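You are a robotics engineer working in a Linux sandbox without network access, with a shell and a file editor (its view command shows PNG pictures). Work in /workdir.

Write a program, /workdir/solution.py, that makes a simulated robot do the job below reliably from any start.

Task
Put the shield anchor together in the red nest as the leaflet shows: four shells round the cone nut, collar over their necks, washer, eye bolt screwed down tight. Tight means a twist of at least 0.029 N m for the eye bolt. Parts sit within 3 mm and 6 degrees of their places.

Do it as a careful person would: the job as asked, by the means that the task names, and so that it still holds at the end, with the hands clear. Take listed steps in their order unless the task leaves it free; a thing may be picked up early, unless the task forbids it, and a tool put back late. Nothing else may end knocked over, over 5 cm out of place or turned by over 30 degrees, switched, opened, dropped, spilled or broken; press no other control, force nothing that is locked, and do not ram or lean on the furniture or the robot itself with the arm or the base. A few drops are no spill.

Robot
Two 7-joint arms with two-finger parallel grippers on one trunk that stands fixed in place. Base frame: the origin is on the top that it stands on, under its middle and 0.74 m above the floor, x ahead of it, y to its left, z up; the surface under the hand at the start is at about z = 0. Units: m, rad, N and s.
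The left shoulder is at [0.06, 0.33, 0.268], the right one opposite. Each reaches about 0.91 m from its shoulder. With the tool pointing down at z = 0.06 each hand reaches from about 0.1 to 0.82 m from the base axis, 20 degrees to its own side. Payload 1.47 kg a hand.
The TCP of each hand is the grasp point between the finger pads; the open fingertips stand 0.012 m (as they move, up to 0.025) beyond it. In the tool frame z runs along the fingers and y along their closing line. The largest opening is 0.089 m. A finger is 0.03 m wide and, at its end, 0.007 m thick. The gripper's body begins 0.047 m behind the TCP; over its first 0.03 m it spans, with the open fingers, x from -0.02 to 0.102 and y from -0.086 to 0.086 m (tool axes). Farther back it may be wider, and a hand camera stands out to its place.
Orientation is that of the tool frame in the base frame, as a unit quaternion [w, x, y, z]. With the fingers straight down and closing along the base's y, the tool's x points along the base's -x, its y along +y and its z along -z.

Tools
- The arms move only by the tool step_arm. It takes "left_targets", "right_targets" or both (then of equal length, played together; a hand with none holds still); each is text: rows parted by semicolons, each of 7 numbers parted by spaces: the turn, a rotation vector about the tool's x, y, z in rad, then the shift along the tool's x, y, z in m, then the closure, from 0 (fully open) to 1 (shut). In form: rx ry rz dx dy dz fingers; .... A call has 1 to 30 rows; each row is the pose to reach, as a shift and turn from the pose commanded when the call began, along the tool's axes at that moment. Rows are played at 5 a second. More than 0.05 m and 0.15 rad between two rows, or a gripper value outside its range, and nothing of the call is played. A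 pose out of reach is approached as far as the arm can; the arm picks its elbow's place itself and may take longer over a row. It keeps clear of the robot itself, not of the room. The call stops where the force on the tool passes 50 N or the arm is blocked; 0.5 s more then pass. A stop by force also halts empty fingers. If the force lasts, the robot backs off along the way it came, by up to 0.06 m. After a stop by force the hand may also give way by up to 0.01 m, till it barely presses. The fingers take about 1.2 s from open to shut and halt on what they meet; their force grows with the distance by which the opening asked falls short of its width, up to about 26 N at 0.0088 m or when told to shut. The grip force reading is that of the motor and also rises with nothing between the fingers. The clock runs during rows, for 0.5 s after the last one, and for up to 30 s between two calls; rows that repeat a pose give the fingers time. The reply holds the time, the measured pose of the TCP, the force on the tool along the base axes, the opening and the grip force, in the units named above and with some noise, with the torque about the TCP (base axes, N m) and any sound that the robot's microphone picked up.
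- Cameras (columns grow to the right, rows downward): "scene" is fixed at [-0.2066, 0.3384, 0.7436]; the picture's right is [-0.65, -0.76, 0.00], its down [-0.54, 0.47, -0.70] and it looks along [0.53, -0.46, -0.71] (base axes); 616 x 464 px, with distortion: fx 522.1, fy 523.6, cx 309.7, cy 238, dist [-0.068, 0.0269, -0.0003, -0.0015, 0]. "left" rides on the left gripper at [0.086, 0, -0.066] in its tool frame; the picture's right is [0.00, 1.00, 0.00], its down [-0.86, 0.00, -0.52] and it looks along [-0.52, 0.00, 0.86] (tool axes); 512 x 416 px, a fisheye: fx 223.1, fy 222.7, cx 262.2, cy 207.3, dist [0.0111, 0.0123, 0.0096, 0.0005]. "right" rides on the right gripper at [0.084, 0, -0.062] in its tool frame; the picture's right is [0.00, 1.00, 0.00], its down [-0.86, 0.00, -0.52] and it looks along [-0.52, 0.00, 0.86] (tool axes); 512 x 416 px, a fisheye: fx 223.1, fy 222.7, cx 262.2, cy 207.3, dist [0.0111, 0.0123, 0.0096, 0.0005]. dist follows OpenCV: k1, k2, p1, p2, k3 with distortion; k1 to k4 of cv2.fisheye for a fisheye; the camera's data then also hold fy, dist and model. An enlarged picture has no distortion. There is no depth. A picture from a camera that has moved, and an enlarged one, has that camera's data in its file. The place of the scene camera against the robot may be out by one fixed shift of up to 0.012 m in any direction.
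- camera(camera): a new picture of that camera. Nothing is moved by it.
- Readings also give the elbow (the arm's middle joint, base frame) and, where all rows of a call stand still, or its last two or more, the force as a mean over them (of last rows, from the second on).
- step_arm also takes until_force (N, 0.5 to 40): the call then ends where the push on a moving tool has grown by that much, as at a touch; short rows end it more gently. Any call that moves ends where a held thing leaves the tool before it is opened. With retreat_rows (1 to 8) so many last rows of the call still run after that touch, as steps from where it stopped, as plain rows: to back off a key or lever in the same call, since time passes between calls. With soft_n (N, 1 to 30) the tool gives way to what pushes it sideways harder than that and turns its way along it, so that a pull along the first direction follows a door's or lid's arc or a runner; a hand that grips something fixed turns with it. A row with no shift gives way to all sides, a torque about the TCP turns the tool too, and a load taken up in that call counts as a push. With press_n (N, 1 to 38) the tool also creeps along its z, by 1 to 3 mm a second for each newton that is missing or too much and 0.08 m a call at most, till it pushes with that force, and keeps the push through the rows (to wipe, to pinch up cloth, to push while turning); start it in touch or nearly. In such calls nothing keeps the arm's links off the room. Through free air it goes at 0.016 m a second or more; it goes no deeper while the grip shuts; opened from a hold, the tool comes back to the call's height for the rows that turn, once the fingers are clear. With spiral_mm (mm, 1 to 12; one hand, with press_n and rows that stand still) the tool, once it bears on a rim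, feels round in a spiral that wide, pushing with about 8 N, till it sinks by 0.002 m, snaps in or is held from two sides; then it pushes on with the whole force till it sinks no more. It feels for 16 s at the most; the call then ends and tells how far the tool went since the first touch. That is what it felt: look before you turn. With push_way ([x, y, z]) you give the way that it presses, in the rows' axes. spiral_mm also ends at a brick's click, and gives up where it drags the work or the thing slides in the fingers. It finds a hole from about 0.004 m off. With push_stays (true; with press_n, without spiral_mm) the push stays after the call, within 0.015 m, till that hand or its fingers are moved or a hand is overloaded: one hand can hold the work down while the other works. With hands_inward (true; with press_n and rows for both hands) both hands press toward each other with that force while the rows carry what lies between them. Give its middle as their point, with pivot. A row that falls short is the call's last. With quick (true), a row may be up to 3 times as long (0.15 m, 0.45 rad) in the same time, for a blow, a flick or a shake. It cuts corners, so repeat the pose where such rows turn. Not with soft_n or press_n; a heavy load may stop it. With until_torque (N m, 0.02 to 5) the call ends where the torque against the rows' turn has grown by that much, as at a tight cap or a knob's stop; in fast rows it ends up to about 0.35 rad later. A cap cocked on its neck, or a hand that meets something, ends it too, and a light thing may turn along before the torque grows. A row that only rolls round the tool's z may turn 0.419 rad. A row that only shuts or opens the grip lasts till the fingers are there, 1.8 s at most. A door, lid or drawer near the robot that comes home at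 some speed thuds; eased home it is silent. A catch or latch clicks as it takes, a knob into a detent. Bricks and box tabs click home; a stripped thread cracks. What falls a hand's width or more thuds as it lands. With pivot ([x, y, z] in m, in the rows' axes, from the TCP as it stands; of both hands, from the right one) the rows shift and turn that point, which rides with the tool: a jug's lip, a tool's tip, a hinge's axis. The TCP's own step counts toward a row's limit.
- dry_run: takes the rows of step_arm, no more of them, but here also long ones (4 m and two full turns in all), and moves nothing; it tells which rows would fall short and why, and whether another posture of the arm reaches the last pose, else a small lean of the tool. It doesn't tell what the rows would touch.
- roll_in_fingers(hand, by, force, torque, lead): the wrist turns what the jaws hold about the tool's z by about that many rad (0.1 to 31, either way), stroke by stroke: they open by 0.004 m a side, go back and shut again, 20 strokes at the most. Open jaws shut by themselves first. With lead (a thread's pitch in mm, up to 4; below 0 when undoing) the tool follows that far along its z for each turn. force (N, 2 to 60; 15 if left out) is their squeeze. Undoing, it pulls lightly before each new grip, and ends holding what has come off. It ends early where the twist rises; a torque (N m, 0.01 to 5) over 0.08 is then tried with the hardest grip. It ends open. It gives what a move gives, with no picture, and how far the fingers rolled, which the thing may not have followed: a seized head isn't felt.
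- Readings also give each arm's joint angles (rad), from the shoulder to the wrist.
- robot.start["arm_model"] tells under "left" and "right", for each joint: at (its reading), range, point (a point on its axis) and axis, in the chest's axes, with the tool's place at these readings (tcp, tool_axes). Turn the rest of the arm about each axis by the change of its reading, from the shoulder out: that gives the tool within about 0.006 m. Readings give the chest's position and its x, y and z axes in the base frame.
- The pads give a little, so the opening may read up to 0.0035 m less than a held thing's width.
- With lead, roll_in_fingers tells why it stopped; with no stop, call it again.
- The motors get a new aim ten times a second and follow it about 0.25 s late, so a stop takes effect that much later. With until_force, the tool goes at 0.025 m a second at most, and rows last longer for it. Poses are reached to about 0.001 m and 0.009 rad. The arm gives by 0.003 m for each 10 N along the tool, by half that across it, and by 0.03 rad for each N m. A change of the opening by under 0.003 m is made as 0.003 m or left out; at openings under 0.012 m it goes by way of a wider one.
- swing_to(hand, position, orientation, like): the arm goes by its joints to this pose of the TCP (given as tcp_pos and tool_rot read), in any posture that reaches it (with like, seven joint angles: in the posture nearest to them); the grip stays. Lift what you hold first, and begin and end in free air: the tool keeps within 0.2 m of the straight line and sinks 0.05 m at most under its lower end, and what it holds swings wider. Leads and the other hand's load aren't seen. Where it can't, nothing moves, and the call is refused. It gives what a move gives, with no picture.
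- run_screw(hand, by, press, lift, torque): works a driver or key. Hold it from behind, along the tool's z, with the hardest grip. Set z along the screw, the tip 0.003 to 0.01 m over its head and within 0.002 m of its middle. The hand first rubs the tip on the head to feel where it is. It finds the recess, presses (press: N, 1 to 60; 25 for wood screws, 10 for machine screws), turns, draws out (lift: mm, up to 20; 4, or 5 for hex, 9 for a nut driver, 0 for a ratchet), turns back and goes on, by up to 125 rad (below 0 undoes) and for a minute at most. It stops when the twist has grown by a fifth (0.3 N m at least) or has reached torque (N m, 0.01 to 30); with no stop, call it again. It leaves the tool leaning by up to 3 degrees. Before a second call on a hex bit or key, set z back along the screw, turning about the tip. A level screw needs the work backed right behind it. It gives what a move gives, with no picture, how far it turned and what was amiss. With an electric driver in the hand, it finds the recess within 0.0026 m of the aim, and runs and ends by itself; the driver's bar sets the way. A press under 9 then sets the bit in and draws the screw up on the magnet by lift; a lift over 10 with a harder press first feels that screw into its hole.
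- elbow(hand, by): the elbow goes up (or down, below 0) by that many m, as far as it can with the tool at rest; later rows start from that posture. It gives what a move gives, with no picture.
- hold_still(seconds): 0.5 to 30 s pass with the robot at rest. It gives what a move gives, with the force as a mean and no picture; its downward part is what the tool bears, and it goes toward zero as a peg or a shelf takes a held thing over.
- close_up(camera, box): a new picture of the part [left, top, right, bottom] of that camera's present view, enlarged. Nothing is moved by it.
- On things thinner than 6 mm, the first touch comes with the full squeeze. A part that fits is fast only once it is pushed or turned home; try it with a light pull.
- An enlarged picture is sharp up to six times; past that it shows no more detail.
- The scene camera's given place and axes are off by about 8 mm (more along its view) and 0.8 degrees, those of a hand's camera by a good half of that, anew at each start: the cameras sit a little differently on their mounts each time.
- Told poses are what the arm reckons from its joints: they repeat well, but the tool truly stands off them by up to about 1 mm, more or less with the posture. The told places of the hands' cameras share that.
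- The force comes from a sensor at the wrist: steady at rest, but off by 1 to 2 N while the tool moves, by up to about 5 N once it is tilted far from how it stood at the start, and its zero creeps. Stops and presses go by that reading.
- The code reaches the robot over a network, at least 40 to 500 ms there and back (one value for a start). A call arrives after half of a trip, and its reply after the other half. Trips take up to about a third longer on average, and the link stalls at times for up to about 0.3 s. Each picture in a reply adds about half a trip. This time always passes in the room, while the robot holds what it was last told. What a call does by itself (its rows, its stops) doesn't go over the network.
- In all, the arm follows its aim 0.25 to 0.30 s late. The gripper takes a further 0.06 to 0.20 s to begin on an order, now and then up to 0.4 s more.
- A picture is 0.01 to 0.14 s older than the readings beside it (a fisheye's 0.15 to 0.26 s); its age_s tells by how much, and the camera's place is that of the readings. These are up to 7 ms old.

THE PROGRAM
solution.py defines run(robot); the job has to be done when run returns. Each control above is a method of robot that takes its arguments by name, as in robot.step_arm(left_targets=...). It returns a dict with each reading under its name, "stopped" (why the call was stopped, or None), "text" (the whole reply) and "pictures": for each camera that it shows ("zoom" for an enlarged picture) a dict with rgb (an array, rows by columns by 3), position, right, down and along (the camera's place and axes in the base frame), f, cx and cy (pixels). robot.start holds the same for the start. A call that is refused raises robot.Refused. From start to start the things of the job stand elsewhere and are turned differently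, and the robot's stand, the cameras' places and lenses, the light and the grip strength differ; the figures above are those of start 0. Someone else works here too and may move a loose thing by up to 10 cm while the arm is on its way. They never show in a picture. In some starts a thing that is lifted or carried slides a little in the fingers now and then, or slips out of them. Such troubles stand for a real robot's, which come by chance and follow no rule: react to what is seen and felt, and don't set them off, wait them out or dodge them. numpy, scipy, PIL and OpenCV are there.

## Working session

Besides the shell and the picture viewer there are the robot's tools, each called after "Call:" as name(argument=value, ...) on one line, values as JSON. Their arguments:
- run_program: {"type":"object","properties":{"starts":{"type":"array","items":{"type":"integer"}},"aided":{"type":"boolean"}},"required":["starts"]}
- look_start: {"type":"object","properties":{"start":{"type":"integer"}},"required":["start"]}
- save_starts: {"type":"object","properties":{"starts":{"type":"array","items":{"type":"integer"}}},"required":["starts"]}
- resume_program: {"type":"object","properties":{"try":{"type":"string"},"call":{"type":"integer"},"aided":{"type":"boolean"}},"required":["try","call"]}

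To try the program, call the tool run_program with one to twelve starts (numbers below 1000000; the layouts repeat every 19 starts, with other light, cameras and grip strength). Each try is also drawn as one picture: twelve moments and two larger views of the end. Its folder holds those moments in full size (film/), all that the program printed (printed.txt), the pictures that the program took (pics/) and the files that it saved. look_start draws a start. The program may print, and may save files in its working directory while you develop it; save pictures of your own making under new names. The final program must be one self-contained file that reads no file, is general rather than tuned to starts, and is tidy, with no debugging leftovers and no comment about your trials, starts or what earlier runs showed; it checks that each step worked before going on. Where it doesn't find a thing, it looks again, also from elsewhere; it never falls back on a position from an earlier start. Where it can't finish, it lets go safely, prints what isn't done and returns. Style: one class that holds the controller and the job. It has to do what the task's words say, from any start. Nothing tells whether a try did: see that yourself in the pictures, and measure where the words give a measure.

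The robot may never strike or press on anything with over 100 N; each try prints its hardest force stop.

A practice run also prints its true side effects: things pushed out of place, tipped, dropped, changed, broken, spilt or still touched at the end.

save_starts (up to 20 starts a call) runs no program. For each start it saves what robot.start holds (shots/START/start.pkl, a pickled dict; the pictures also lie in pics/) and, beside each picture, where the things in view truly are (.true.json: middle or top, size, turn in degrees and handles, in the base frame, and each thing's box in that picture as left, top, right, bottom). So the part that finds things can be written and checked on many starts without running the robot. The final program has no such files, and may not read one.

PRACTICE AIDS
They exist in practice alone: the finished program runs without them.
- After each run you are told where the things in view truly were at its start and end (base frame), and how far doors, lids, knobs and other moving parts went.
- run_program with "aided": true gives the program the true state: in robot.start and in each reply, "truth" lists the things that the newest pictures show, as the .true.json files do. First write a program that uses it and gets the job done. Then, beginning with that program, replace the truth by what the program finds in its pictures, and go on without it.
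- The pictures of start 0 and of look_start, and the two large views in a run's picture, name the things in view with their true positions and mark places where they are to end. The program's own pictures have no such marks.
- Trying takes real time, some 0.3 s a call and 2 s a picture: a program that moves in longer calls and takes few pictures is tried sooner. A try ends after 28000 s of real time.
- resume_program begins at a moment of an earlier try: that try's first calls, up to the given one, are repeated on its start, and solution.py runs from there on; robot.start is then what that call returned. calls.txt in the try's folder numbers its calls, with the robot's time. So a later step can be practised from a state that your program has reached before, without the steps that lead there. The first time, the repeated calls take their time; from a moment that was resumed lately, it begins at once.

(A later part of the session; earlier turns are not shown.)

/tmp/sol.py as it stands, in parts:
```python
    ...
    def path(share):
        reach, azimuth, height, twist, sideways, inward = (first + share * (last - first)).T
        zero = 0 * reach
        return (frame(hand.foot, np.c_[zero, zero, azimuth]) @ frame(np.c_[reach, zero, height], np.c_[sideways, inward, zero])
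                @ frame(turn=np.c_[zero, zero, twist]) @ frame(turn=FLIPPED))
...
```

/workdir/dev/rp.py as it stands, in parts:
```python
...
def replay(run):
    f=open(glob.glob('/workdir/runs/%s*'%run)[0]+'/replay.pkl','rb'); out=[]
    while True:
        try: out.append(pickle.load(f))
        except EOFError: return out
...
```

```bash
cd /workdir; cat src/p3_vision.py; cat dev/tail.py dev/hooks.py ed.py st.py dev/jt.py
```

```text
# ---------------------------------------------------------------------------- pictures

def camera_pose(picture):
    left, _, right = np.linalg.svd(np.array([picture[key] for key in ('right', 'down', 'along')]).T)
    pose = frame(1000 * np.array(picture['position']))
    pose[:3, :3] = left @ right
    return pose


def project(lens, camera, points):
    """The pixels at which a camera in this pose shows the points."""
    x, y, z = np.moveaxis(carry(inverse(camera), points), -1, 0)
    side = np.maximum(np.hypot(x, y), 1e-9)
    angle = np.minimum(np.arctan2(side, z), 1.5)
    if lens.get('model') == 'fisheye':
        scale = angle * np.polyval([*lens['dist'][::-1], 1], angle ** 2) / side
    else:
        scale = np.tan(angle) / side
    return np.stack([lens['cx'] + lens['f'] * x * scale,
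                     lens['cy'] + lens.get('fy', lens['f']) * y * scale], -1)


def features(rgb):
    """Brightness, redness and yellowness, as logarithms so that the exposure drops out."""
    red, green, blue = np.moveaxis(np.log(cv2.GaussianBlur(rgb.astype(np.float32), (0, 0), 0.8) + 20), -1, 0)
    return np.dstack([(red + green + blue) / 3, 2 * (red - green), 2 * (green - blue)])


def inside(view, pixels, margin=4):
    size = np.array(view.image.shape[1::-1])
    return np.all((pixels > margin) & (pixels < size - 1 - margin), -1)


def outline(edges, eye):
    """The edge points as they show from the eye, which is given in the shape's own axes."""
    place, along, radius = edges[:, :3], edges[:, 3:6], edges[:, 6:]
    towards = eye[..., None, :] - place
    towards -= along * np.sum(towards * along, -1, keepdims=True)
    lean = np.clip(radius / norm(towards, axis=-1, keepdims=True), -1, 1)
    towards = unit(towards)
    return place + radius * (lean * towards + np.sqrt(1 - lean ** 2) * np.cross(along, towards))


def hidden(things, eye, points):
    """Which of the points the things hide from the eye."""
    steps = np.cumsum(np.minimum(0.4 * 1.2 ** np.arange(48), 6))
    reach = np.minimum(steps, norm(eye - points, axis=1)[:, None] - 55)
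    samples = points[:, None] + unit(eye - points)[:, None] * reach[..., None]
    return distance_to(things, samples, 0).min(1) < -0.15


def visible_edges(thing, view, others=()):
    eye = view.camera[:3, 3]
    points = carry(thing.pose, outline(thing.shape.edges, carry(inverse(thing.pose), eye)))
    shown = inside(view, project(view.lens, view.camera, points))
    shown[shown] = ~hidden([thing, *others], eye, points[shown])
    return thing.shape.edges[shown]


def edge_pixels(view, edges, pose):
    """Place, pixel and normal in the picture of each edge point, for a pose or a stack of them."""
    eye = (inverse(pose) @ view.camera)[..., :3, 3]
    local = outline(edges, eye)
    points = carry(pose, local)
    pixels = project(view.lens, view.camera, points)
    along = unit(project(view.lens, view.camera, carry(pose, local + 0.1 * edges[:, 3:6])) - pixels)
    return points, pixels, along[..., ::-1] * (1, -1)


def nearest_edge(image, pixels, normals, reach):
    """Offset along each normal, in pixels, and weight of the likeliest edge within the reach."""
    offsets = np.arange(-reach - 1, reach + 1.01, 0.5)
    across = pixels[:, None] + normals[:, None] * offsets[:, None]
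    along = normals[:, None, ::-1] * (1, -1)
    profile = np.mean([cv2.remap(image, (across + step * along).astype(np.float32), None, cv2.INTER_LINEAR,
                                 borderMode=cv2.BORDER_REPLICATE) for step in (-2, 0, 2)], 0)
    slope = norm(profile[:, 2:] - profile[:, :-2], axis=2)
    before, middle, after, offsets = slope[:, :-2], slope[:, 1:-1], slope[:, 2:], offsets[2:-2]
    merit = ((middle >= before) & (middle >= after)) * np.sqrt(middle) * np.exp(-0.7 * (offsets / reach) ** 2)
    best = np.arange(len(pixels)), merit.argmax(1)
    bend = np.minimum(before[best] - 2 * middle[best] + after[best], -1e-6)
    offset = offsets[best[1]] + np.clip(0.25 * (before[best] - after[best]) / bend, -0.5, 0.5)
    return offset, np.clip((middle[best] - 0.015) / 0.06, 0, 1) * (merit[best] > 0)


def fit(things, views, reaches, others=()):
    """Moves the things so that their edges fall on those in the views.

    A thing gives way by about its slack, three lengths and three angles in the frame that
    it names as its axes, and each view by about its drift. The reaches say, round by round,
    how far in mm to look for an edge. Each thing is told its match: the share of its
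    visible edges that were found. The views are given back as shifted.
    """
    count = 6 * len(things)
    stiffness = np.concatenate([thing.slack for thing in things] + [[view.drift] * 3 for view in views]) ** -2.0
    total = np.zeros(len(stiffness))
    pivots = [thing.axes.copy() for thing in things]
    starts = [thing.pose.copy() for thing in things]
    views = [Record(**{**vars(view), 'camera': view.camera.copy()}) for view in views]
    for thing in things:
        thing.match = thing.seen = 0
    for reach in reaches:
        rows = []
        for j, view in enumerate(views):
            for i, thing in enumerate(things):
                edges = visible_edges(thing, view, [*things[:i], *things[i + 1:], *others, *view.hands])
                if not len(edges):
                    continue
                points, pixels, normals = edge_pixels(view, edges, thing.pose)
                moves = project(view.lens, view.camera, points + 0.01 * np.eye(3)[:, None]) - pixels
                pull = np.sum(moves * normals, -1).T / 0.01
                scale = np.median(norm(pull, axis=1))
                span = np.clip(round(reach * scale), 2, 40)
                offset, weight = nearest_edge(view.image, pixels, normals, span)
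                axes, centre = pivots[i][:3, :3], carry(pivots[i], total[6 * i:6 * i + 3])
                slopes = np.zeros((len(points), len(total)))
                slopes[:, 6 * i:6 * i + 6] = np.c_[pull @ axes, np.cross(points - centre, pull) @ axes]
                slopes[:, count + 3 * j:count + 3 * j + 3] = -pull
                one = np.ones(len(points))
                rows.append((slopes, offset, weight, one * max(0.7, span / 5), one * max(1.0, 0.3 * scale), one * i))
        if not rows:
            break
        slopes, offset, weight, width, tolerance, owner = (np.concatenate(column) for column in zip(*rows))
        step = np.zeros(len(total))
        for _ in range(10):
            trust = weight / (1 + ((offset - slopes @ step) / width) ** 2) / (2 * width) ** 2
            step = np.linalg.solve(slopes.T @ (slopes * trust[:, None]) + np.diag(stiffness),
                                   slopes.T @ (trust * offset) - stiffness * total)
        total += step
        for j, view in enumerate(views):
            view.camera[:3, 3] += step[count + 3 * j:count + 3 * j + 3]
        found = (abs(offset - slopes @ step) < tolerance) & (weight > 0.15)
        for i, thing in enumerate(things):
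            change = frame(total[6 * i:6 * i + 3], total[6 * i + 3:6 * i + 6])
            thing.pose = pivots[i] @ change @ inverse(pivots[i]) @ starts[i]
            thing.seen = np.sum(owner == i)
            thing.match = found[owner == i].sum() / max(thing.seen, 1)
    return views


def edge_field(view, blur):
    """Per pixel, how clear an edge is near, with its direction as twice the angle."""
    blur = 1.5 ** max(0, round(np.log(blur) / np.log(1.5)))
    if blur not in view.fields:
        slope = cv2.Sobel(view.image, -1, 1, 0) + 1j * cv2.Sobel(view.image, -1, 0, 1)
        field = np.sum(slope ** 2, 2) / 64
        field = np.dstack([field.real, field.imag]) / (abs(field)[..., None] + 0.03 ** 2)
        view.fields[blur] = cv2.GaussianBlur(field, (0, 0), blur) * np.hypot(1, blur / 1.5)
    return view.fields[blur]


def look_up(view, image, pixels):
    """The image's values at the pixels, and zero outside the picture."""
    shown = inside(view, pixels, 1)
    column, row = np.moveaxis(np.where(shown[..., None], pixels + 0.5, 0).astype(int), -1, 0)
    values = image[row, column]
    values[~shown] = 0
    return values


def edge_score(poses, views, edges, blur):
    """For each pose, how well the edges given per view lie on edges there, to within the blur in mm."""
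    score = np.zeros(len(poses))
    for view, some in zip(views, edges):
        if len(some):
            points, pixels, normals = edge_pixels(view, some[::len(some) // 120 + 1], poses)
            scale = view.lens['f'] / norm(points[0].mean(0) - view.camera[:3, 3])
            field = look_up(view, edge_field(view, blur * scale), pixels)
            x, y = np.moveaxis(normals, -1, 0)
            score += np.mean(field[..., 0] * (x * x - y * y) + field[..., 1] * 2 * x * y, 1)
    return score


def align(item, views, others=()):
    """Brings a thing near its edges from as far off as its slack, by trying ever closer poses."""
    random = np.random.default_rng(0)
    edges = [visible_edges(item, view, [*others, *view.hands]) for view in views]
    blur = max(item.slack[:3].max(), item.slack[3:5].max() * item.kind.size / 2)
    twists = np.zeros((1, 6))
    for share in (1, 0.5, 0.25, 0.12):
        twists = np.vstack([twists, random.choice(twists, 300) + random.normal(0, share * item.slack, (300, 6))])
        poses = item.axes @ frame(twists[:, :3], twists[:, 3:]) @ inverse(item.axes) @ item.pose
        score = edge_score(poses, views, edges, 0.3 * share * blur)
        order = np.argsort(0.004 * np.sum((twists / item.slack) ** 2, 1) - score / len(views))
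        twists = twists[order[:12]]
    item.pose = poses[order[0]]


def track(item, beside, views, others):
    """Fits a thing and those beside it; if it does not match, looks for it three times as far round."""
    start, slack, outcomes = item.pose, item.slack, []
    item.match = 0
    for widening in (1, 3) if views else ():
        item.pose, item.slack = start, widening * slack
        align(item, views, [*beside, *others])
        fit([item, *beside], views, (2, 1.2, 0.8, 0.5), others)
        outcomes.append((item.match, item.pose))
        item.match, item.pose = max(outcomes, key=lambda outcome: outcome[0])
        if item.match > 0.55:
            break


def colour_map(view, colour, others):
    """Per pixel of a wide view: 1 for that colour, -1 for the bare table, 0 for the rest and the others."""
    pixels = project(view.lens, view.camera, grid(np.arange(50, 400, 10), np.arange(-420, 420, 10), [0]))
    samples = look_up(view, view.image, pixels)
    table = np.median(samples[samples[:, 0] > 0.85 * np.percentile(samples[:, 0], 90)], 0)
    bright, red, yellow = np.moveaxis(view.image - table, -1, 0)
    own = red > 0.6 if colour == 'red' else (red > 0.11) & (red < 0.7)
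    bare = (abs(red) < 0.07) & (yellow > -0.15) & (bright > -0.7)
    covered = np.zeros(own.shape, np.uint8)
    covered[round(0.78 * len(covered)):] = 1                      # the gripper's own body
    for item in others:
        pixels = edge_pixels(view, item.shape.edges, item.pose)[1]
        cv2.fillConvexPoly(covered, cv2.convexHull(np.round(pixels).astype(np.int32)), 1)
    return (own * 1.0 - bare) * (cv2.dilate(covered, np.ones((3, 3))) == 0)


def evidence(views, maps, points):
    """From -1 to 1: whether the views agree that something of the maps' colour is at the points."""
    votes = np.array([look_up(view, image, project(view.lens, view.camera, points))
                      for view, image in zip(views, maps)])
    return np.clip((votes.sum(0) + np.minimum(votes, 0).sum(0)) / np.maximum(abs(votes).sum(0), 2), -1, 1)


def brass_patches(views, others):
    """Places on the table, each as an array of cells, at which some small unknown brass thing lies."""
    maps = [colour_map(view, 'brass', others) for view in views]
    cells = np.stack(np.meshgrid(np.arange(-150, 650, 3.0), np.arange(-500, 520, 3.0), indexing='ij'), -1)
    taken = np.zeros(cells.shape[:2], bool)
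    for height in (4, 17):
        points = np.dstack([cells, np.full(taken.shape, height)])
        taken |= (evidence(views, maps, points) > 0.55) & (distance_to(others, points, 4) > 3)
    count, labels = cv2.connectedComponents(cv2.dilate(taken.astype(np.uint8), np.ones((5, 5))))
    return [cells[labels == label] for label in range(1, count) if 6 < taken[labels == label].sum() < 900]


def refine(item, views, others):
    """Fits a thing that is roughly known, first as it lies and then with leave to tilt."""
    step = item.kind.step
    align(loosened(item, step, 0.002, step / item.kind.size, 0.2), views, others)
    fit([loosened(item, step, 0.002, 0.2, 0.2)], views, (step, step / 2, step / 3), others)
    if hasattr(item.kind, 'seat') and item.match > 0.25:
        tilted = Record(**vars(item))
        align(loosened(tilted, 2, 4 / item.kind.size), views, others)
        fit([loosened(tilted, 2, 0.2)], views, (2, 1.5, 1), others)
        tilted.pose = raised(tilted.pose, -surface([tilted])[:, 2].min())
        fit([loosened(tilted, 2, 0.05, 0.1, 0.1)], views, (1.5, 1), others)
        if tilted.match > item.match + 0.04:
            vars(item).update(vars(tilted))
    return item


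def guesses(sort, cells, views, others):
    """Ways in which such a thing may lie over the cells, and how well each agrees with the colours seen."""
    if sort.colour is None:
        poses = np.concatenate([frame(np.c_[cells, 0 * cells[:, 0]], (0, 0, heading))
                                for heading in np.arange(*sort.headings, sort.step / sort.size)])
        return poses, np.zeros(len(poses))
    maps = [colour_map(view, sort.colour, others) for view in views]
    poses = [np.zeros((0, 4, 4))]
    for rest in sort.rests:
        core = carry(rest, sort.body)
        core = core[np.argmin(norm(core[:, :2], axis=1) + 0.5 * core[:, 2])]
        points = np.c_[cells, np.full(len(cells), core[2])]
        points = points[evidence(views, maps, points) > 0.2]
        round_part = sort.round and abs(rest[2, 2]) > 0.9
        headings = [0] if round_part else np.arange(*sort.headings, 1.5 * sort.step / sort.size)
        poses += [frame(points, (0, 0, heading)) @ frame(-core) @ rest for heading in headings]
    poses = np.concatenate(poses)
    for samples, keep in ((4, 10000), (12, 1500)):
        poses = poses[np.argsort(-evidence(views, maps, carry(poses, sort.body[:samples])).mean(1))[:keep]]
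    body, halo = carry(poses, sort.body), carry(poses, sort.halo)
    score = np.where(distance_to(others, body, 0) < -1, -1, evidence(views, maps, body)).mean(1)
    score -= 0.5 * ((evidence(views, maps, halo) > 0.5) & (halo[..., 2] > 0)).mean(1)
    keep = np.argsort(-score)[:300]
    return poses[keep], score[keep]


def search(sort, cells, wide, close, others):
    """How such a thing best lies over the cells: guessed in the wide views, proved in the close ones."""
    poses, score = guesses(sort, cells, wide, others)
    found = []
    if len(poses):
        score += 2 * edge_score(poses, close, [sort.shape.edges] * len(close), sort.step / 2) / len(close)
    while len(found) < 4 and score.max(initial=0) > 0.1 and not any(item.match > 0.8 for item in found):
        best = poses[score.argmax()]
        found.append(refine(thing('', sort, best), close, others))
        found[-1].merit = found[-1].match + 0.3 * score.max()
        probe = sort.body[:, 2:] * (0, 0, 1) if sort.round else sort.body
        score[norm(carry(poses, probe) - carry(best, probe), axis=-1).mean(1) < 3 * sort.step] = 0
    return max(found, key=lambda item: item.merit, default=Record(match=0, merit=0))


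def seam_direction(sleeve, view):
    """Where the seam that faces the camera lies: a complex number at four times its heading."""
    headings = heading_of(view.camera[:3, 3] - sleeve.pose[:3, 3]) + np.arange(-0.87, 0.87, 0.01)
    strips = grid([12.8], (-1.5, 0, 1.5), np.arange(55, 95, 2))
    points = carry(sleeve.pose @ frame(turn=headings[:, None] * (0, 0, 1)), strips)
    colours = look_up(view, view.image, project(view.lens, view.camera, points))
    left, centre, right = np.split(colours, 3, axis=1)
    contrast = np.sqrt(np.maximum(np.sum((centre - left) * (centre - right), -1), 0)).mean(1)
    weights = np.maximum(contrast - 0.6 * contrast.max(), 0)
    return np.average(np.exp(4j * headings), weights=weights + 1e-9) * min(1, contrast.max() / 0.08)




# ===== development only =====
import os, sys, time, pickle, traceback
sys.path.insert(0,'/workdir')
np.set_printoptions(precision=1,suppress=True,linewidth=200)
_LOG=[None]; _T=[0]; _N=[0]; _TRUTH={}; _CALLS=[0]
def log(*a):
    if _LOG[0] is None: _LOG[0]=open('log.txt','w',buffering=1)
    print('%5.0f #%d'%(_T[0],_CALLS[0]),*a,file=_LOG[0])
def deg(T): return np.r_[T[:3,3],np.degrees(turn_of(T))]
def brief(t):
    if t.pose is None: return 'None'
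    z=t.pose[:3,2]; return '%s tilt(%.1f %.1f %+d) hd%.0f m%.2f/%d'%(t.pose[:3,3],*np.degrees(np.arcsin(z[:2])),round(z[2]),np.degrees(heading_of(t.pose[:,0] if abs(z[2])>.7 else z)),t.match,getattr(t,'seen',0))
class Proxy:
    def __init__(s,robot): s._r=robot; s.start=robot.start; s.Refused=robot.Refused; s._f=open('replay.pkl','wb'); s._dump('start',{},robot.start)
    def _dump(s,name,kw,r):
        r=dict(r)
        if r.get('pictures'): r['pictures']={k:dict(p,rgb=cv2.imencode('.png',np.ascontiguousarray(p['rgb']))[1]) for k,p in r['pictures'].items()}
        pickle.dump((name,kw,r),s._f); s._f.flush()
    def __getattr__(s,name):
        def call(**kw):
            _CALLS[0]+=1
            try: r=getattr(s._r,name)(**kw)
            except s.Refused as e: log('REFUSED',name,e); raise
            s._dump(name,kw,r); _T[0]=r.get('t',_T[0])
            if name=='dry_run' and 'fall short' in r['text']: log('   dry:',r['text'][:170])
            elif r.get('stopped'): log('   stop:',str(r['stopped'])[:120])
            for k,v in r.items():
                if 'sound' in k or 'heard' in k: log('   SOUND',k,v)
            return r
        return call
def draw(view,things,others=()):
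    im=np.ascontiguousarray((255*(view.lens['rgb'][:,:,::-1]/255.)**.75).astype(np.uint8))
    for i,t in enumerate(things):
        e=visible_edges(t,view,[*[o for o in things if o is not t],*others,*view.hands])
        if len(e):
            for u in edge_pixels(view,e,t.pose)[1]: cv2.circle(im,(int(u[0]*16),int(u[1]*16)),14,[(0,255,0),(255,255,0),(255,0,255)][min(i,1+i%2)],-1,cv2.LINE_AA,4)
    return im
_last=[None]; _fit=fit
def fit(things,views,reaches,others=()):
    r=_fit(things,views,reaches,others); _last[0]=(things,r or views,others); return r
def snap(tag,what=None):
    from mont import montage
    things,views,others=what or _last[0]; _N[0]+=1; os.makedirs('dbg',exist_ok=True)
    if views: montage([draw(v,things,others) for v in views],'dbg/%03d_%s.jpg'%(_N[0],tag.replace(' ','')),min(len(views),4),(512,512))
    return '[%d]'%_N[0]
def wrapm(name,after=None,before=None):
    f=getattr(AnchorFitter,name)
    def g(s,*a,**k):
        if before: before(s,*a,**k)
        try: r=f(s,*a,**k)
        except RuntimeError as e:
            if not getattr(e,'told',0): log('TROUBLE in',name,':',e,snap('trouble') if name in('locate',) else ''); e.told=1
            raise
        if after: after(s,r,*a,**k)
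        return r
    setattr(AnchorFitter,name,g)
_search=search
def search(sort,cells,wide,close,others):
    r=_search(sort,cells,wide,close,others); n=[k for k,v in globals().items() if v is sort][0]
    if r.match>.3 and close is not wide: log('   search',n,brief(r),'M%.2f'%r.merit,snap('s'+n,([r],close,others)) if r.match>.45 else '')
    return r
def _sv(s,r,*a):
    for t in s.fixtures+s.parts: log('  ',t.name,brief(t))
wrapm('survey',_sv,lambda s,w:log('survey for',w.name))
wrapm('calibrate',lambda s,r,h:log('  cal',h.name,'%.2f'%_last[0][0][0].match,deg(inverse(h.told_mount)@h.mount)))
wrapm('locate',lambda s,r,h,p,k:log('  locate',p.name,brief(_last[0][0][0]),snap('loc'+p.name)))
wrapm('choose',lambda s,r,*a:log('  plan',r.hand.name,'cost %.2f gap %.1f open %.0f'%(r.cost,r.gap,r.opening),'polar',polar(r.hand,r.poses[-1])*(1,57.3,1,57.3,57.3,57.3)))
def _si(s,r,h,p,axes,slack):
    log('  sight',p.name,brief(p),'nest',brief(s.nest),('slid %s'%deg(inverse(h.hold)@inverse(h.pose)@p.pose) if h.load else ''),snap('sight'+p.name))
    log('      tops',*['%s/%.2f'%(carry(t.pose,t.kind.top[0])-s.nest.pose[:3,3],t.match) for t in s.stack() if t is not p])
wrapm('sight',_si)
wrapm('feel',lambda s,r,h,g,*a:r and log('  touched; to go',g[:3,3]-h.pose[:3,3],'tcp z %.1f'%h.pose[2,3]))
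wrapm('take',lambda s,r,p,e,hs:log('  took',p.name,e,s.holder(p).name,'w%.1f'%s.holder(p).held_width))
wrapm('release',None,lambda s,h,r:log('  release',h.name,brief(h.load) if h.load else '','F',h.force))
wrapm('install',None,lambda s,p:log('INSTALL',p.name))
wrapm('turn_eye',lambda s,r,h,a,*k,**kw:log('  turned %.0f'%np.degrees(a),k,kw,'twist',r,'F',h.force))
wrapm('bolt_gap',lambda s,r,h:log('  GAP %.2f'%r))
wrapm('seam_turn',lambda s,r,h:log('  SEAMS %.1f'%np.degrees(r),snap('seam')))
wrapm('recover',None,lambda s,p,a:log('RECOVER',p.name,a))
wrapm('put_down',None,lambda s,h:log('PUT DOWN'))
_sd=seam_direction
def seam_direction(s,v):
    z=_sd(s,v); log('      seam %.1f %.2f'%(np.degrees(np.angle(z))/4%90,abs(z))); return z
for _n in ('travel','put_in','hand_over','check_seated','play','screw_down'): wrapm(_n)
exec(open('/workdir/dev/hooks.py').read())
def run(robot):
    t0=time.time()
    try: main(Proxy(robot))
    except Exception: log(traceback.format_exc()); print(traceback.format_exc()[-600:])
    print('t=%.0f real=%.0f cpu=%.0f'%(_T[0],time.time()-t0,time.process_time()))
def main(robot):
    a=AnchorFitter(robot)
    def save(s,*k): pickle.dump({t.name:t.pose for t in a.fixtures+a.parts}|{h.name:h.mount for h in a.hands}|{h.name+'told':h.told_mount for h in a.hands}|{h.name+'lens':h.lens for h in a.hands},open('state%d.pkl'%_CALLS[0],'wb'))
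    wrapm('persist',None,save); a.run()
def edit(p,*pairs):
    p='/workdir/'+p; s=open(p).read()
    for a,b in zip(pairs[::2],pairs[1::2]):
        assert s.count(a)==1,(s.count(a),a)
        s=s.replace(a,b)
    open(p,'w').write(s)
def between(p,a,b,new):
    p='/workdir/'+p; s=open(p).read(); assert s.count(a)==1,(s.count(a),a); i=s.index(a); j=s.index(b,i+1) if b else len(s); open(p,'w').write(s[:i]+new+s[j:])
import sys,cv2,glob,numpy as np
# st.py run idx... : stack debug pictures into v/a.png
d=glob.glob('/workdir/runs/%s*'%sys.argv[1])[0]; tiles=[]
for k in sys.argv[2:]:
    im=cv2.imread(glob.glob('%s/dbg/%03d_*'%(d,int(k)))[0])
    tiles+=[im[r:r+512,c:c+512] for r in range(0,im.shape[0],512) for c in range(0,im.shape[1],512) if im[r:r+512,c:c+512].max()>30]
sys.path.insert(0,'/workdir'); from mont import montage
montage(tiles,'/workdir/v/a.png',min(len(tiles),4 if len(tiles)>6 or len(tiles)==4 else 3),(480,480))
import sys; sys.path.insert(0,'/workdir/dev')
from rp import replay
R=replay(sys.argv[1]); h=sys.argv[2]
for k in range(int(sys.argv[3]),int(sys.argv[4])+1):
    n,kw,r=R[k]
    if k==0 or (n in('step_arm','swing_to','elbow') and (h+'_targets' in kw or kw.get('hand')==h)): print(k,r['t'],r[h+'_tcp_pos'],r[h+'_tool_rot'],r[h+'_joint angles'],'E',r[h+'_elbow'],str(r.get('stopped'))[:12])
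```

```bash
cd /workdir; cat dev/rp.py; python - <<'E'
import sys; sys.path.insert(0,'dev')
from rp import replay
R=replay('023_start9')
import pprint
pprint.pprint(R[0][2]['arm_model'])
for n,kw,r in R:
    if n=='dry_run': print(r); break
print(R[0][2]['text'])
E
cat runs/023_start9/log.txt | head -60; cat runs/023_start9/printed.txt
```

```text
import pickle,glob,cv2,sys
def replay(run):
    f=open(glob.glob('/workdir/runs/%s*'%run)[0]+'/replay.pkl','rb'); out=[]
    while True:
        try: out.append(pickle.load(f))
        except EOFError: return out
if __name__=='__main__':
    R=replay(sys.argv[1])
    for k in map(int,sys.argv[2:]):
        n,kw,r=R[k]; print(k,n,{a:b for a,b in kw.items() if 'targets' not in a},r['text'].replace('\n',' | ')[:900])
{'left': {'at': [-1.56923,
                 0.8498,
                 1.9066,
                 2.05303,
                 -0.79168,
                 1.48336,
                 -2.56476],
          'axis': [[0.0, 0.0, -1.0],
                   [-1.0, 0.0016, 0.0],
                   [-0.0012, -0.7511, -0.6602],
                   [0.3304, 0.6228, -0.7092],
                   [-0.8357, 0.5423, 0.0869],
                   [0.5443, 0.8389, -0.0005],
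                   [-0.0001, 0.0007, 1.0]],
          'point': [[0.06, 0.33, 0.0],
                    [0.06, 0.33, 0.0],
                    [0.0603, 0.5501, 0.1935],
                    [0.1099, 0.5386, 0.2065],
                    [0.4301, 0.3965, 0.2309],
                    [0.4301, 0.3965, 0.2309],
                    [0.4939, 0.3551, 0.134]],
          'range': [[-3.05433, 3.05433],
                    [-2.02458, 2.05949],
                    [-3.05433, 3.05433],
                    [-0.05236, 3.15905],
                    [-3.05433, 3.05433],
                    [-1.65806, 3.10669],
                    [-3.05433, 3.05433]],
          'slides': [False, False, False, False, False, False, False],
          'tcp': [0.4939, 0.355, -0.0158],
          'tool_axes': [[-1.0, -0.0013, -0.0001],
                        [-0.0013, 1.0, -0.0007],
                        [0.0001, -0.0007, -1.0]]},
 'right': {'at': [0.80704,
                  -0.27262,
                  -0.14713,
                  2.10015,
                  -0.04084,
                  1.31179,
                  -2.4665],
           'axis': [[0.0, 0.0, 1.0],
                    [-0.7222, 0.6917, 0.0],
                    [-0.1863, -0.1945, 0.9631],
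                    [-0.6167, 0.7862, 0.0395],
                    [0.7542, 0.6045, -0.2564],
                    [-0.6254, 0.7803, -0.0001],
                    [-0.0002, -0.0002, -1.0]],
           'point': [[0.06, -0.33, 0.0],
                     [0.06, -0.33, 0.0],
                     [0.0054, -0.387, 0.2822],
                     [0.0456, -0.3562, 0.2962],
                     [0.3214, -0.1392, 0.2832],
                     [0.3214, -0.1392, 0.2832],
                     [0.3806, -0.0917, 0.1862]],
           'range': [[-3.05433, 3.05433],
                     [-2.02458, 2.05949],
                     [-3.05433, 3.05433],
                     [-0.05236, 3.15905],
                     [-3.05433, 3.05433],
                     [-1.65806, 3.10669],
                     [-3.05433, 3.05433]],
           'slides': [False, False, False, False, False, False, False],
           'tcp': [0.3806, -0.0917, 0.0364],
           'tool_axes': [[-1.0, -0.0005, 0.0002],
                         [-0.0005, 1.0, -0.0002],
                         [-0.0002, -0.0002, -1.0]]}}
t: 0.0
left_tcp_pos: [0.4936, 0.3552, 0.2522]
left_tool_rot: [0.0, -0.001, 1.0, 0.0]
left_wrist_force: [0.0, 0.0, 0.0]
left_ft_torque: [0.0, 0.0, 0.0]
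left_gripper_width: 0.0888
left_finger_force: 0.2
left_joint angles: [-1.569, 0.85, 1.906, 2.053, -0.792, 1.484, -2.564]
left_elbow: [0.1102, 0.539, 0.4739]
right_tcp_pos: [0.3806, -0.0916, 0.3045]
right_tool_rot: [0.0, -0.001, 1.0, 0.0]
right_wrist_force: [0.0, 0.0, 0.0]
right_ft_torque: [0.0, 0.0, 0.0]
right_gripper_width: 0.0888
right_finger_force: 0.1
right_joint angles: [0.806, -0.272, -0.147, 2.1, -0.04, 1.312, -2.466]
right_elbow: [0.046, -0.356, 0.564]
chest position: [0.0001, -0.0, 0.268]
chest axes: [[1.0, 0.0004, 0.0], [-0.0004, 1.0, 0.0], [0.0, 0.0, 1.0]]
    2 #2 INSTALL cone nut
    2 #2 survey for cone nut
   24 #7    stop: stopped in row 12 (left hand): the arm was blocked (forearm on something outside); the commanded pose is now the measure
   24 #7 TROUBLE in play : the left arm was stopped: stopped in row 12 (left hand): the arm was blocked (forearm on something outside); the commanded pose is now the measured one 
   24 #7 RECOVER cone nut False
   24 #7 INSTALL cone nut
   24 #7 survey for cone nut
   31 #9    stop: stopped in row 12 (left hand): the arm was blocked (forearm on something outside); the commanded pose is now the measure
   31 #9 TROUBLE in play : the left arm was stopped: stopped in row 12 (left hand): the arm was blocked (forearm on something outside); the commanded pose is now the measured one 
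   31 #9 RECOVER cone nut False
   31 #9 INSTALL cone nut
   31 #9 survey for cone nut
   38 #11    stop: stopped in row 12 (left hand): the arm was blocked (forearm on something outside); the commanded pose is now the measure
   38 #11 TROUBLE in play : the left arm was stopped: stopped in row 12 (left hand): the arm was blocked (forearm on something outside); the commanded pose is now the measured one 
   38 #11 RECOVER cone nut True
   38 #11 INSTALL cone nut
   38 #11 survey for cone nut
   45 #13    stop: stopped in row 12 (left hand): the arm was blocked (forearm on something outside); the commanded pose is now the measure
   45 #13 TROUBLE in play : the left arm was stopped: stopped in row 12 (left hand): the arm was blocked (forearm on something outside); the commanded pose is now the measured one 
   45 #13 RECOVER cone nut False
   45 #13 INSTALL cone nut
   45 #13 survey for cone nut
   52 #15    stop: stopped in row 13 (left hand): the arm was blocked (forearm on something outside); the commanded pose is now the measure
   52 #15 TROUBLE in play : the left arm was stopped: stopped in row 13 (left hand): the arm was blocked (forearm on something outside); the commanded pose is now the measured one 
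   52 #15 RECOVER cone nut False
   52 #15 INSTALL cone nut
   52 #15 survey for cone nut
   59 #17    stop: stopped in row 13 (left hand): the arm was blocked (forearm on something outside); the commanded pose is now the measure
   59 #17 TROUBLE in play : the left arm was stopped: stopped in row 13 (left hand): the arm was blocked (forearm on something outside); the commanded pose is now the measured one 
   59 #17 RECOVER cone nut True
   59 #17 INSTALL cone nut
   59 #17 survey for cone nut
   66 #19    stop: stopped in row 12 (left hand): the arm was blocked (forearm on something outside); the commanded pose is now the measure
   66 #19 TROUBLE in play : the left arm was stopped: stopped in row 12 (left hand): the arm was blocked (forearm on something outside); the commanded pose is now the measured one 
   66 #19 RECOVER cone nut False
   66 #19 INSTALL cone nut
   66 #19 survey for cone nut
   72 #21    stop: stopped in row 12 (left hand): the arm was blocked (forearm on something outside); the commanded pose is now the measure
   72 #21 TROUBLE in play : the left arm was stopped: stopped in row 12 (left hand): the arm was blocked (forearm on something outside); the commanded pose is now the measured one 
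   72 #21 TROUBLE in persist : the cone nut gives trouble again and again 
Trying again, since the left arm was stopped: stopped in row 12 (left hand): the arm was blocked (forearm on something outside); the commanded pose is now the measured one.
Trying again, since the left arm was stopped: stopped in row 12 (left hand): the arm was blocked (forearm on something outside); the commanded pose is now the measured one.
Trying again, since the left arm was stopped: stopped in row 12 (left hand): the arm was blocked (forearm on something outside); the commanded pose is now the measured one.
Trying again, since the left arm was stopped: stopped in row 12 (left hand): the arm was blocked (forearm on something outside); the commanded pose is now the measured one.
Trying again, since the left arm was stopped: stopped in row 13 (left hand): the arm was blocked (forearm on something outside); the commanded pose is now the measured one.
Trying again, since the left arm was stopped: stopped in row 13 (left hand): the arm was blocked (forearm on something outside); the commanded pose is now the measured one.
Trying again, since the left arm was stopped: stopped in row 12 (left hand): the arm was blocked (forearm on something outside); the commanded pose is now the measured one.
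Trying again, since the left arm was stopped: stopped in row 12 (left hand): the arm was blocked (forearm on something outside); the commanded pose is now the measured one.
Stopped, since the cone nut gives trouble again and again. Not done: put in the cone nut, put in the shell 1, put in the shell 2, put in the shell 3, put in the shell 4, put in the collar, put in the washer, put in the eye bolt, screw the eye bolt down tight
t=76 real=101 cpu=1
```

```bash
cd /workdir; python dev/jt.py 023_start9 left 0 30; echo; python dev/jt.py 023_start1 left 0 200 | cut -c1-200 | tail -50
```

```text
0 0.0 [0.4936, 0.3552, 0.2522] [0.0, -0.001, 1.0, 0.0] [-1.569, 0.85, 1.906, 2.053, -0.792, 1.484, -2.564] E [0.1102, 0.539, 0.4739] None
1 1.1 [0.494, 0.3552, 0.3203] [0.001, -0.001, 1.0, -0.001] [-1.55, 0.801, 1.991, 1.887, -0.716, 1.63, -2.601] E [0.112, 0.5241, 0.4871] None
3 6.5 [0.3845, 0.3981, 0.3152] [-0.001, 0.936, -0.353, 0.001] [-2.417, 0.702, 2.473, 2.244, -0.414, 1.487, -0.506] E [-0.0361, 0.4591, 0.5189] None
4 11.2 [0.2797, 0.4101, 0.3094] [0.002, 0.706, 0.708, -0.001] [-2.576, 1.073, 2.627, 2.457, -0.449, 1.682, 1.82] E [-0.1251, 0.4781, 0.4479] None
7 24.2 [0.3076, 0.3545, 0.3091] [-0.001, 0.976, 0.22, -0.002] [-2.197, 1.077, 2.552, 2.419, -0.515, 1.705, 1.009] E [-0.055, 0.539, 0.445] stopped in r
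8 27.2 [0.2796, 0.4096, 0.3101] [0.001, 0.707, 0.707, -0.001] [-2.562, 1.075, 2.623, 2.454, -0.452, 1.689, 1.829] E [-0.1229, 0.4809, 0.4479] None
9 31.1 [0.3062, 0.3567, 0.3088] [-0.006, 0.972, 0.237, 0.0] [-2.192, 1.086, 2.555, 2.421, -0.525, 1.716, 1.047] E [-0.0551, 0.5411, 0.4438] stopped in r
10 34.1 [0.2802, 0.41, 0.3098] [-0.001, 0.706, 0.708, -0.001] [-2.578, 1.063, 2.628, 2.452, -0.445, 1.682, 1.819] E [-0.124, 0.4759, 0.451] None
11 38.2 [0.3071, 0.3513, 0.3096] [-0.002, 0.978, 0.21, -0.001] [-2.192, 1.077, 2.56, 2.421, -0.513, 1.705, 1.0] E [-0.055, 0.5399, 0.4461] stopped in r
12 41.2 [0.2797, 0.4101, 0.3105] [-0.001, 0.707, 0.707, 0.002] [-2.567, 1.075, 2.628, 2.456, -0.454, 1.688, 1.827] E [-0.124, 0.4802, 0.448] None
13 44.9 [0.3071, 0.3557, 0.31] [-0.006, 0.974, 0.227, 0.002] [-2.201, 1.079, 2.56, 2.421, -0.522, 1.709, 1.025] E [-0.0562, 0.539, 0.4452] stopped in r
14 47.9 [0.2801, 0.4098, 0.3101] [-0.001, 0.706, 0.708, -0.001] [-2.59, 1.059, 2.635, 2.456, -0.44, 1.677, 1.81] E [-0.1249, 0.4739, 0.452] None
15 51.8 [0.31, 0.3471, 0.3103] [-0.004, 0.988, 0.157, 0.0] [-2.168, 1.072, 2.555, 2.414, -0.518, 1.703, 0.908] E [-0.0487, 0.542, 0.4469] stopped in r
16 55.0 [0.2799, 0.4103, 0.3099] [-0.001, 0.708, 0.707, 0.0] [-2.58, 1.065, 2.63, 2.454, -0.447, 1.682, 1.813] E [-0.124, 0.4759, 0.4498] None
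17 58.9 [0.3103, 0.3503, 0.3099] [-0.002, 0.984, 0.179, 0.0] [-2.182, 1.068, 2.552, 2.414, -0.517, 1.698, 0.937] E [-0.0519, 0.5401, 0.447] stopped in r
18 62.1 [0.2801, 0.4102, 0.3103] [-0.001, 0.707, 0.707, -0.001] [-2.578, 1.066, 2.628, 2.452, -0.445, 1.682, 1.815] E [-0.124, 0.4771, 0.45] None
19 65.8 [0.3094, 0.3503, 0.3103] [-0.002, 0.979, 0.204, 0.0] [-2.182, 1.073, 2.553, 2.416, -0.517, 1.703, 0.99] E [-0.0519, 0.5412, 0.4459] stopped in r
20 68.8 [0.2798, 0.4103, 0.3104] [0.0, 0.708, 0.706, 0.0] [-2.566, 1.075, 2.625, 2.454, -0.454, 1.688, 1.824] E [-0.1239, 0.48, 0.4479] None
21 72.5 [0.3071, 0.3557, 0.3093] [-0.004, 0.973, 0.229, 0.0] [-2.201, 1.079, 2.557, 2.421, -0.52, 1.709, 1.026] E [-0.0558, 0.5391, 0.4449] stopped in r
22 75.5 [0.2801, 0.4101, 0.3096] [-0.001, 0.707, 0.707, 0.001] [-2.592, 1.061, 2.635, 2.457, -0.442, 1.676, 1.806] E [-0.1259, 0.4741, 0.451] None

69 141.7 [0.3143, -0.0051, 0.0892] [-0.001, 0.969, 0.246, 0.017] [0.702, 0.063, 0.23, 2.417, -0.075, 0.654, 1.489] E [0.105, 0.2759, 0.557] None
70 142.8 [0.3157, -0.0045, 0.09] [-0.001, 0.969, 0.246, 0.017] [0.7, 0.061, 0.229, 2.416, -0.075, 0.656, 1.485] E [0.1051, 0.2771, 0.5569] None
71 143.9 [0.3147, -0.0042, 0.0898] [0.003, 0.97, 0.242, 0.014] [0.698, 0.056, 0.23, 2.424, -0.061, 0.648, 1.464] E [0.1042, 0.278, 0.558] None
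72 148.1 [0.3153, -0.0048, 0.0624] [0.0, 0.969, 0.246, 0.011] [0.698, 0.133, 0.223, 2.429, -0.089, 0.578, 1.492] E [0.1211, 0.2641, 0.5521] stopped in r
73 149.5 [0.3152, -0.0048, 0.0623] [0.0, 0.969, 0.246, 0.011] [0.698, 0.133, 0.223, 2.429, -0.089, 0.576, 1.492] E [0.1211, 0.2641, 0.5521] None
74 151.2 [0.3137, -0.0049, 0.1078] [0.001, 0.969, 0.246, 0.011] [0.693, 0.017, 0.237, 2.403, -0.037, 0.712, 1.456] E [0.095, 0.2848, 0.5601] None
77 156.9 [0.2804, 0.4089, 0.3116] [-0.001, 0.707, 0.707, 0.002] [0.044, -0.899, -0.237, 2.48, -0.19, 1.543, 1.47] E [-0.1371, 0.3508, 0.4902] None
80 163.8 [0.2356, 0.2182, 0.1657] [0.0, 0.637, 0.771, -0.001] [0.284, -1.005, 0.274, 2.943, 0.251, 1.197, 2.101] E [-0.1549, 0.378, 0.468] None
84 166.2 [0.2367, 0.2167, 0.1671] [0.003, 0.63, 0.777, 0.005] [0.284, -1.012, 0.29, 2.941, 0.255, 1.196, 2.126] E [-0.1569, 0.3781, 0.4661] None
85 167.4 [0.2367, 0.2169, 0.1659] [0.0, 0.627, 0.779, -0.001] [0.278, -1.0, 0.283, 2.939, 0.258, 1.196, 2.126] E [-0.1549, 0.376, 0.4689] None
86 168.5 [0.2356, 0.217, 0.1668] [-0.001, 0.627, 0.779, 0.003] [0.281, -1.005, 0.291, 2.937, 0.255, 1.203, 2.131] E [-0.156, 0.377, 0.467] None
87 170.6 [0.2366, 0.2168, 0.1331] [0.004, 0.63, 0.777, 0.0] [0.295, -0.956, 0.316, 3.019, 0.295, 1.066, 2.115] E [-0.1461, 0.3759, 0.4779] None
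88 172.2 [0.2366, 0.2174, 0.1232] [-0.002, 0.627, 0.779, 0.004] [0.295, -0.925, 0.335, 3.033, 0.304, 1.03, 2.128] E [-0.1401, 0.3731, 0.4841] None
91 174.4 [0.2367, 0.2174, 0.1234] [-0.002, 0.627, 0.779, 0.004] [0.295, -0.925, 0.335, 3.032, 0.304, 1.03, 2.128] E [-0.1401, 0.3731, 0.4841] None
92 175.5 [0.236, 0.2166, 0.1239] [0.004, 0.63, 0.777, 0.0] [0.302, -0.941, 0.326, 3.04, 0.307, 1.03, 2.117] E [-0.143, 0.3759, 0.4812] None
93 176.7 [0.2363, 0.2176, 0.1239] [0.004, 0.627, 0.779, 0.0] [0.297, -0.942, 0.326, 3.042, 0.307, 1.03, 2.121] E [-0.144, 0.3748, 0.481] None
94 178.0 [0.2361, 0.2164, 0.1213] [-0.002, 0.627, 0.779, 0.003] [0.297, -0.92, 0.34, 3.037, 0.309, 1.021, 2.129] E [-0.139, 0.3731, 0.485] None
95 179.7 [0.236, 0.2165, 0.1212] [-0.002, 0.627, 0.779, 0.003] [0.297, -0.92, 0.34, 3.037, 0.309, 1.021, 2.129] E [-0.139, 0.3731, 0.485] None
96 182.0 [0.2367, 0.2165, 0.1567] [-0.002, 0.627, 0.779, 0.003] [0.291, -0.983, 0.293, 2.958, 0.257, 1.159, 2.14] E [-0.1509, 0.3781, 0.4728] None
97 182.9 [0.236, 0.217, 0.1661] [0.002, 0.63, 0.777, 0.005] [0.291, -1.011, 0.284, 2.944, 0.25, 1.194, 2.131] E [-0.1561, 0.3801, 0.4669] None
99 188.0 [0.3167, 0.081, 0.2773] [-0.002, 0.979, -0.205, 0.0] [0.789, -0.407, -0.014, 2.295, -0.009, 1.253, 0.363] E [0.013, 0.3782, 0.558] None
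100 191.5 [0.3391, -0.0072, 0.1687] [0.002, 0.71, -0.704, 0.002] [0.927, -0.037, -0.047, 2.264, 0.002, 0.909, -0.686] E [0.087, 0.2981, 0.563] None
106 198.0 [0.338, -0.0035, 0.1491] [-0.001, -0.683, 0.731, -0.001] [0.923, -0.014, -0.049, 2.3, 0.003, 0.853, -0.766] E [0.091, 0.2928, 0.562] None
107 199.1 [0.3376, -0.0044, 0.1491] [-0.002, -0.683, 0.731, -0.001] [0.923, -0.012, -0.047, 2.299, 0.003, 0.853, -0.764] E [0.091, 0.2928, 0.562] None
108 200.2 [0.3377, -0.0033, 0.1487] [0.0, -0.683, 0.731, -0.004] [0.923, -0.019, -0.047, 2.309, -0.003, 0.843, -0.759] E [0.0901, 0.2941, 0.5619] None
109 203.0 [0.3244, -0.0041, 0.1488] [-0.002, -0.683, 0.731, -0.001] [0.932, -0.04, -0.031, 2.33, 0.002, 0.85, -0.74] E [0.086, 0.2981, 0.5629] None
110 204.1 [0.3245, -0.004, 0.1488] [-0.002, -0.683, 0.731, -0.001] [0.932, -0.04, -0.033, 2.33, 0.002, 0.85, -0.74] E [0.086, 0.2981, 0.5629] None
111 205.2 [0.3234, -0.0038, 0.1496] [-0.002, -0.683, 0.731, -0.001] [0.934, -0.044, -0.031, 2.332, 0.002, 0.852, -0.738] E [0.0849, 0.2989, 0.563] None
112 206.3 [0.3245, -0.0042, 0.1494] [0.0, -0.686, 0.728, -0.004] [0.932, -0.045, -0.03, 2.335, -0.003, 0.841, -0.724] E [0.0849, 0.2989, 0.563] None
113 208.7 [0.3239, -0.0037, 0.1339] [0.0, -0.683, 0.73, -0.004] [0.93, -0.017, -0.028, 2.356, -0.003, 0.796, -0.733] E [0.089, 0.2929, 0.5622] None
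114 210.0 [0.3236, -0.0037, 0.1339] [0.0, -0.683, 0.731, -0.003] [0.93, -0.017, -0.028, 2.354, 0.0, 0.799, -0.737] E [0.09, 0.293, 0.5619] None
115 211.7 [0.3233, -0.0031, 0.1787] [0.0, -0.683, 0.731, -0.003] [0.923, -0.094, -0.021, 2.295, -0.002, 0.935, -0.735] E [0.0759, 0.3109, 0.5647] None
119 219.7 [0.3396, 0.3437, 0.28] [0.002, 0.92, 0.392, 0.001] [0.225, -0.716, -0.208, 2.487, -0.136, 1.358, 0.902] E [-0.087, 0.375, 0.5232] None
120 222.0 [0.2812, 0.4098, 0.3101] [-0.003, 0.711, 0.703, 0.0] [-0.066, -0.873, -0.175, 2.482, -0.136, 1.529, 1.388] E [-0.132, 0.3261, 0.496] None
143 256.8 [0.4205, 0.1793, 0.2708] [-0.003, 0.867, 0.498, -0.001] [0.26, -0.288, 0.122, 2.21, 0.035, 1.223, 1.408] E [0.0259, 0.3319, 0.564] None
160 279.2 [0.2797, 0.4103, 0.3097] [0.001, 0.707, 0.708, 0.0] [-0.073, -0.883, -0.175, 2.489, -0.134, 1.527, 1.395] E [-0.134, 0.3249, 0.4941] None
164 293.2 [0.2021, 0.2231, 0.1904] [0.001, 0.907, -0.422, 0.002] [0.887, -1.197, -0.202, 2.943, -0.19, 1.388, -0.024] E [-0.092, 0.533, 0.423] None
165 295.2 [0.1854, 0.211, 0.1789] [0.0, 0.839, -0.544, -0.001] [1.005, -1.222, -0.22, 2.979, -0.208, 1.382, -0.18] E [-0.0679, 0.5539, 0.4159] stopped in r
166 297.1 [0.1856, 0.2114, 0.2605] [0.001, 0.839, -0.544, 0.0] [1.042, -1.178, -0.171, 2.735, -0.155, 1.578, -0.176] E [-0.059, 0.551, 0.4279] None
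167 302.8 [0.281, 0.3847, 0.3047] [0.001, 0.792, 0.61, -0.001] [0.044, -0.909, -0.18, 2.513, -0.141, 1.531, 1.25] E [-0.1391, 0.3481, 0.4889] None
168 304.4 [0.2804, 0.4103, 0.3107] [0.001, 0.708, 0.707, 0.001] [-0.044, -0.883, -0.192, 2.484, -0.148, 1.532, 1.408] E [-0.134, 0.3319, 0.4939] None
169 309.1 [0.3208, 0.2747, 0.3093] [-0.001, 0.912, -0.409, -0.001] [0.81, -0.822, -0.396, 2.416, -0.291, 1.513, -0.293] E [-0.0511, 0.4751, 0.5028] None
170 312.9 [0.2998, 0.1703, 0.3101] [0.0, -0.315, 0.949, 0.002] [1.4, -0.815, -0.546, 2.356, -0.389, 1.527, -1.477] E [0.056, 0.514, 0.502] None
175 326.6 [0.3166, 0.3216, 0.3097] [0.002, 0.999, -0.041, 0.0] [0.548, -0.84, -0.34, 2.438, -0.248, 1.515, 0.25] E [-0.0891, 0.4409, 0.5009] None
176 330.3 [0.2805, 0.4109, 0.3099] [0.001, 0.71, 0.705, -0.001] [-0.045, -0.88, -0.194, 2.484, -0.147, 1.531, 1.401] E [-0.133, 0.3311, 0.4941] None
181 343.3 [0.2907, 0.1696, 0.3094] [-0.002, 1.0, 0.003, -0.002] [0.618, -0.681, -0.005, 2.395, -0.007, 1.433, 0.62] E [-0.0571, 0.413, 0.5291] None
195 370.5 [0.2805, 0.4106, 0.3105] [0.003, 0.707, 0.707, 0.0] [-0.04, -0.883, -0.197, 2.484, -0.148, 1.531, 1.41] E [-0.134, 0.3323, 0.4939] None
198 380.1 [0.2023, 0.2227, 0.1899] [0.0, 0.906, -0.423, -0.001] [0.897, -1.187, -0.211, 2.939, -0.197, 1.388, -0.017] E [-0.089, 0.5341, 0.4251] None
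199 383.2 [0.1881, 0.2111, 0.1807] [0.0, 0.844, -0.537, 0.001] [0.953, -1.208, -0.176, 2.976, -0.171, 1.37, -0.209] E [-0.08, 0.544, 0.4199] stopped in r
200 385.2 [0.1879, 0.2115, 0.2603] [-0.001, 0.844, -0.537, 0.002] [0.97, -1.162, -0.131, 2.737, -0.122, 1.562, -0.215] E [-0.0752, 0.539, 0.432] NoneTraceback (most recent call last):
  File "/workdir/dev/jt.py", line 5, in <module>
    n,kw,r=R[k]
           ~^^^
IndexError: list index out of range
```

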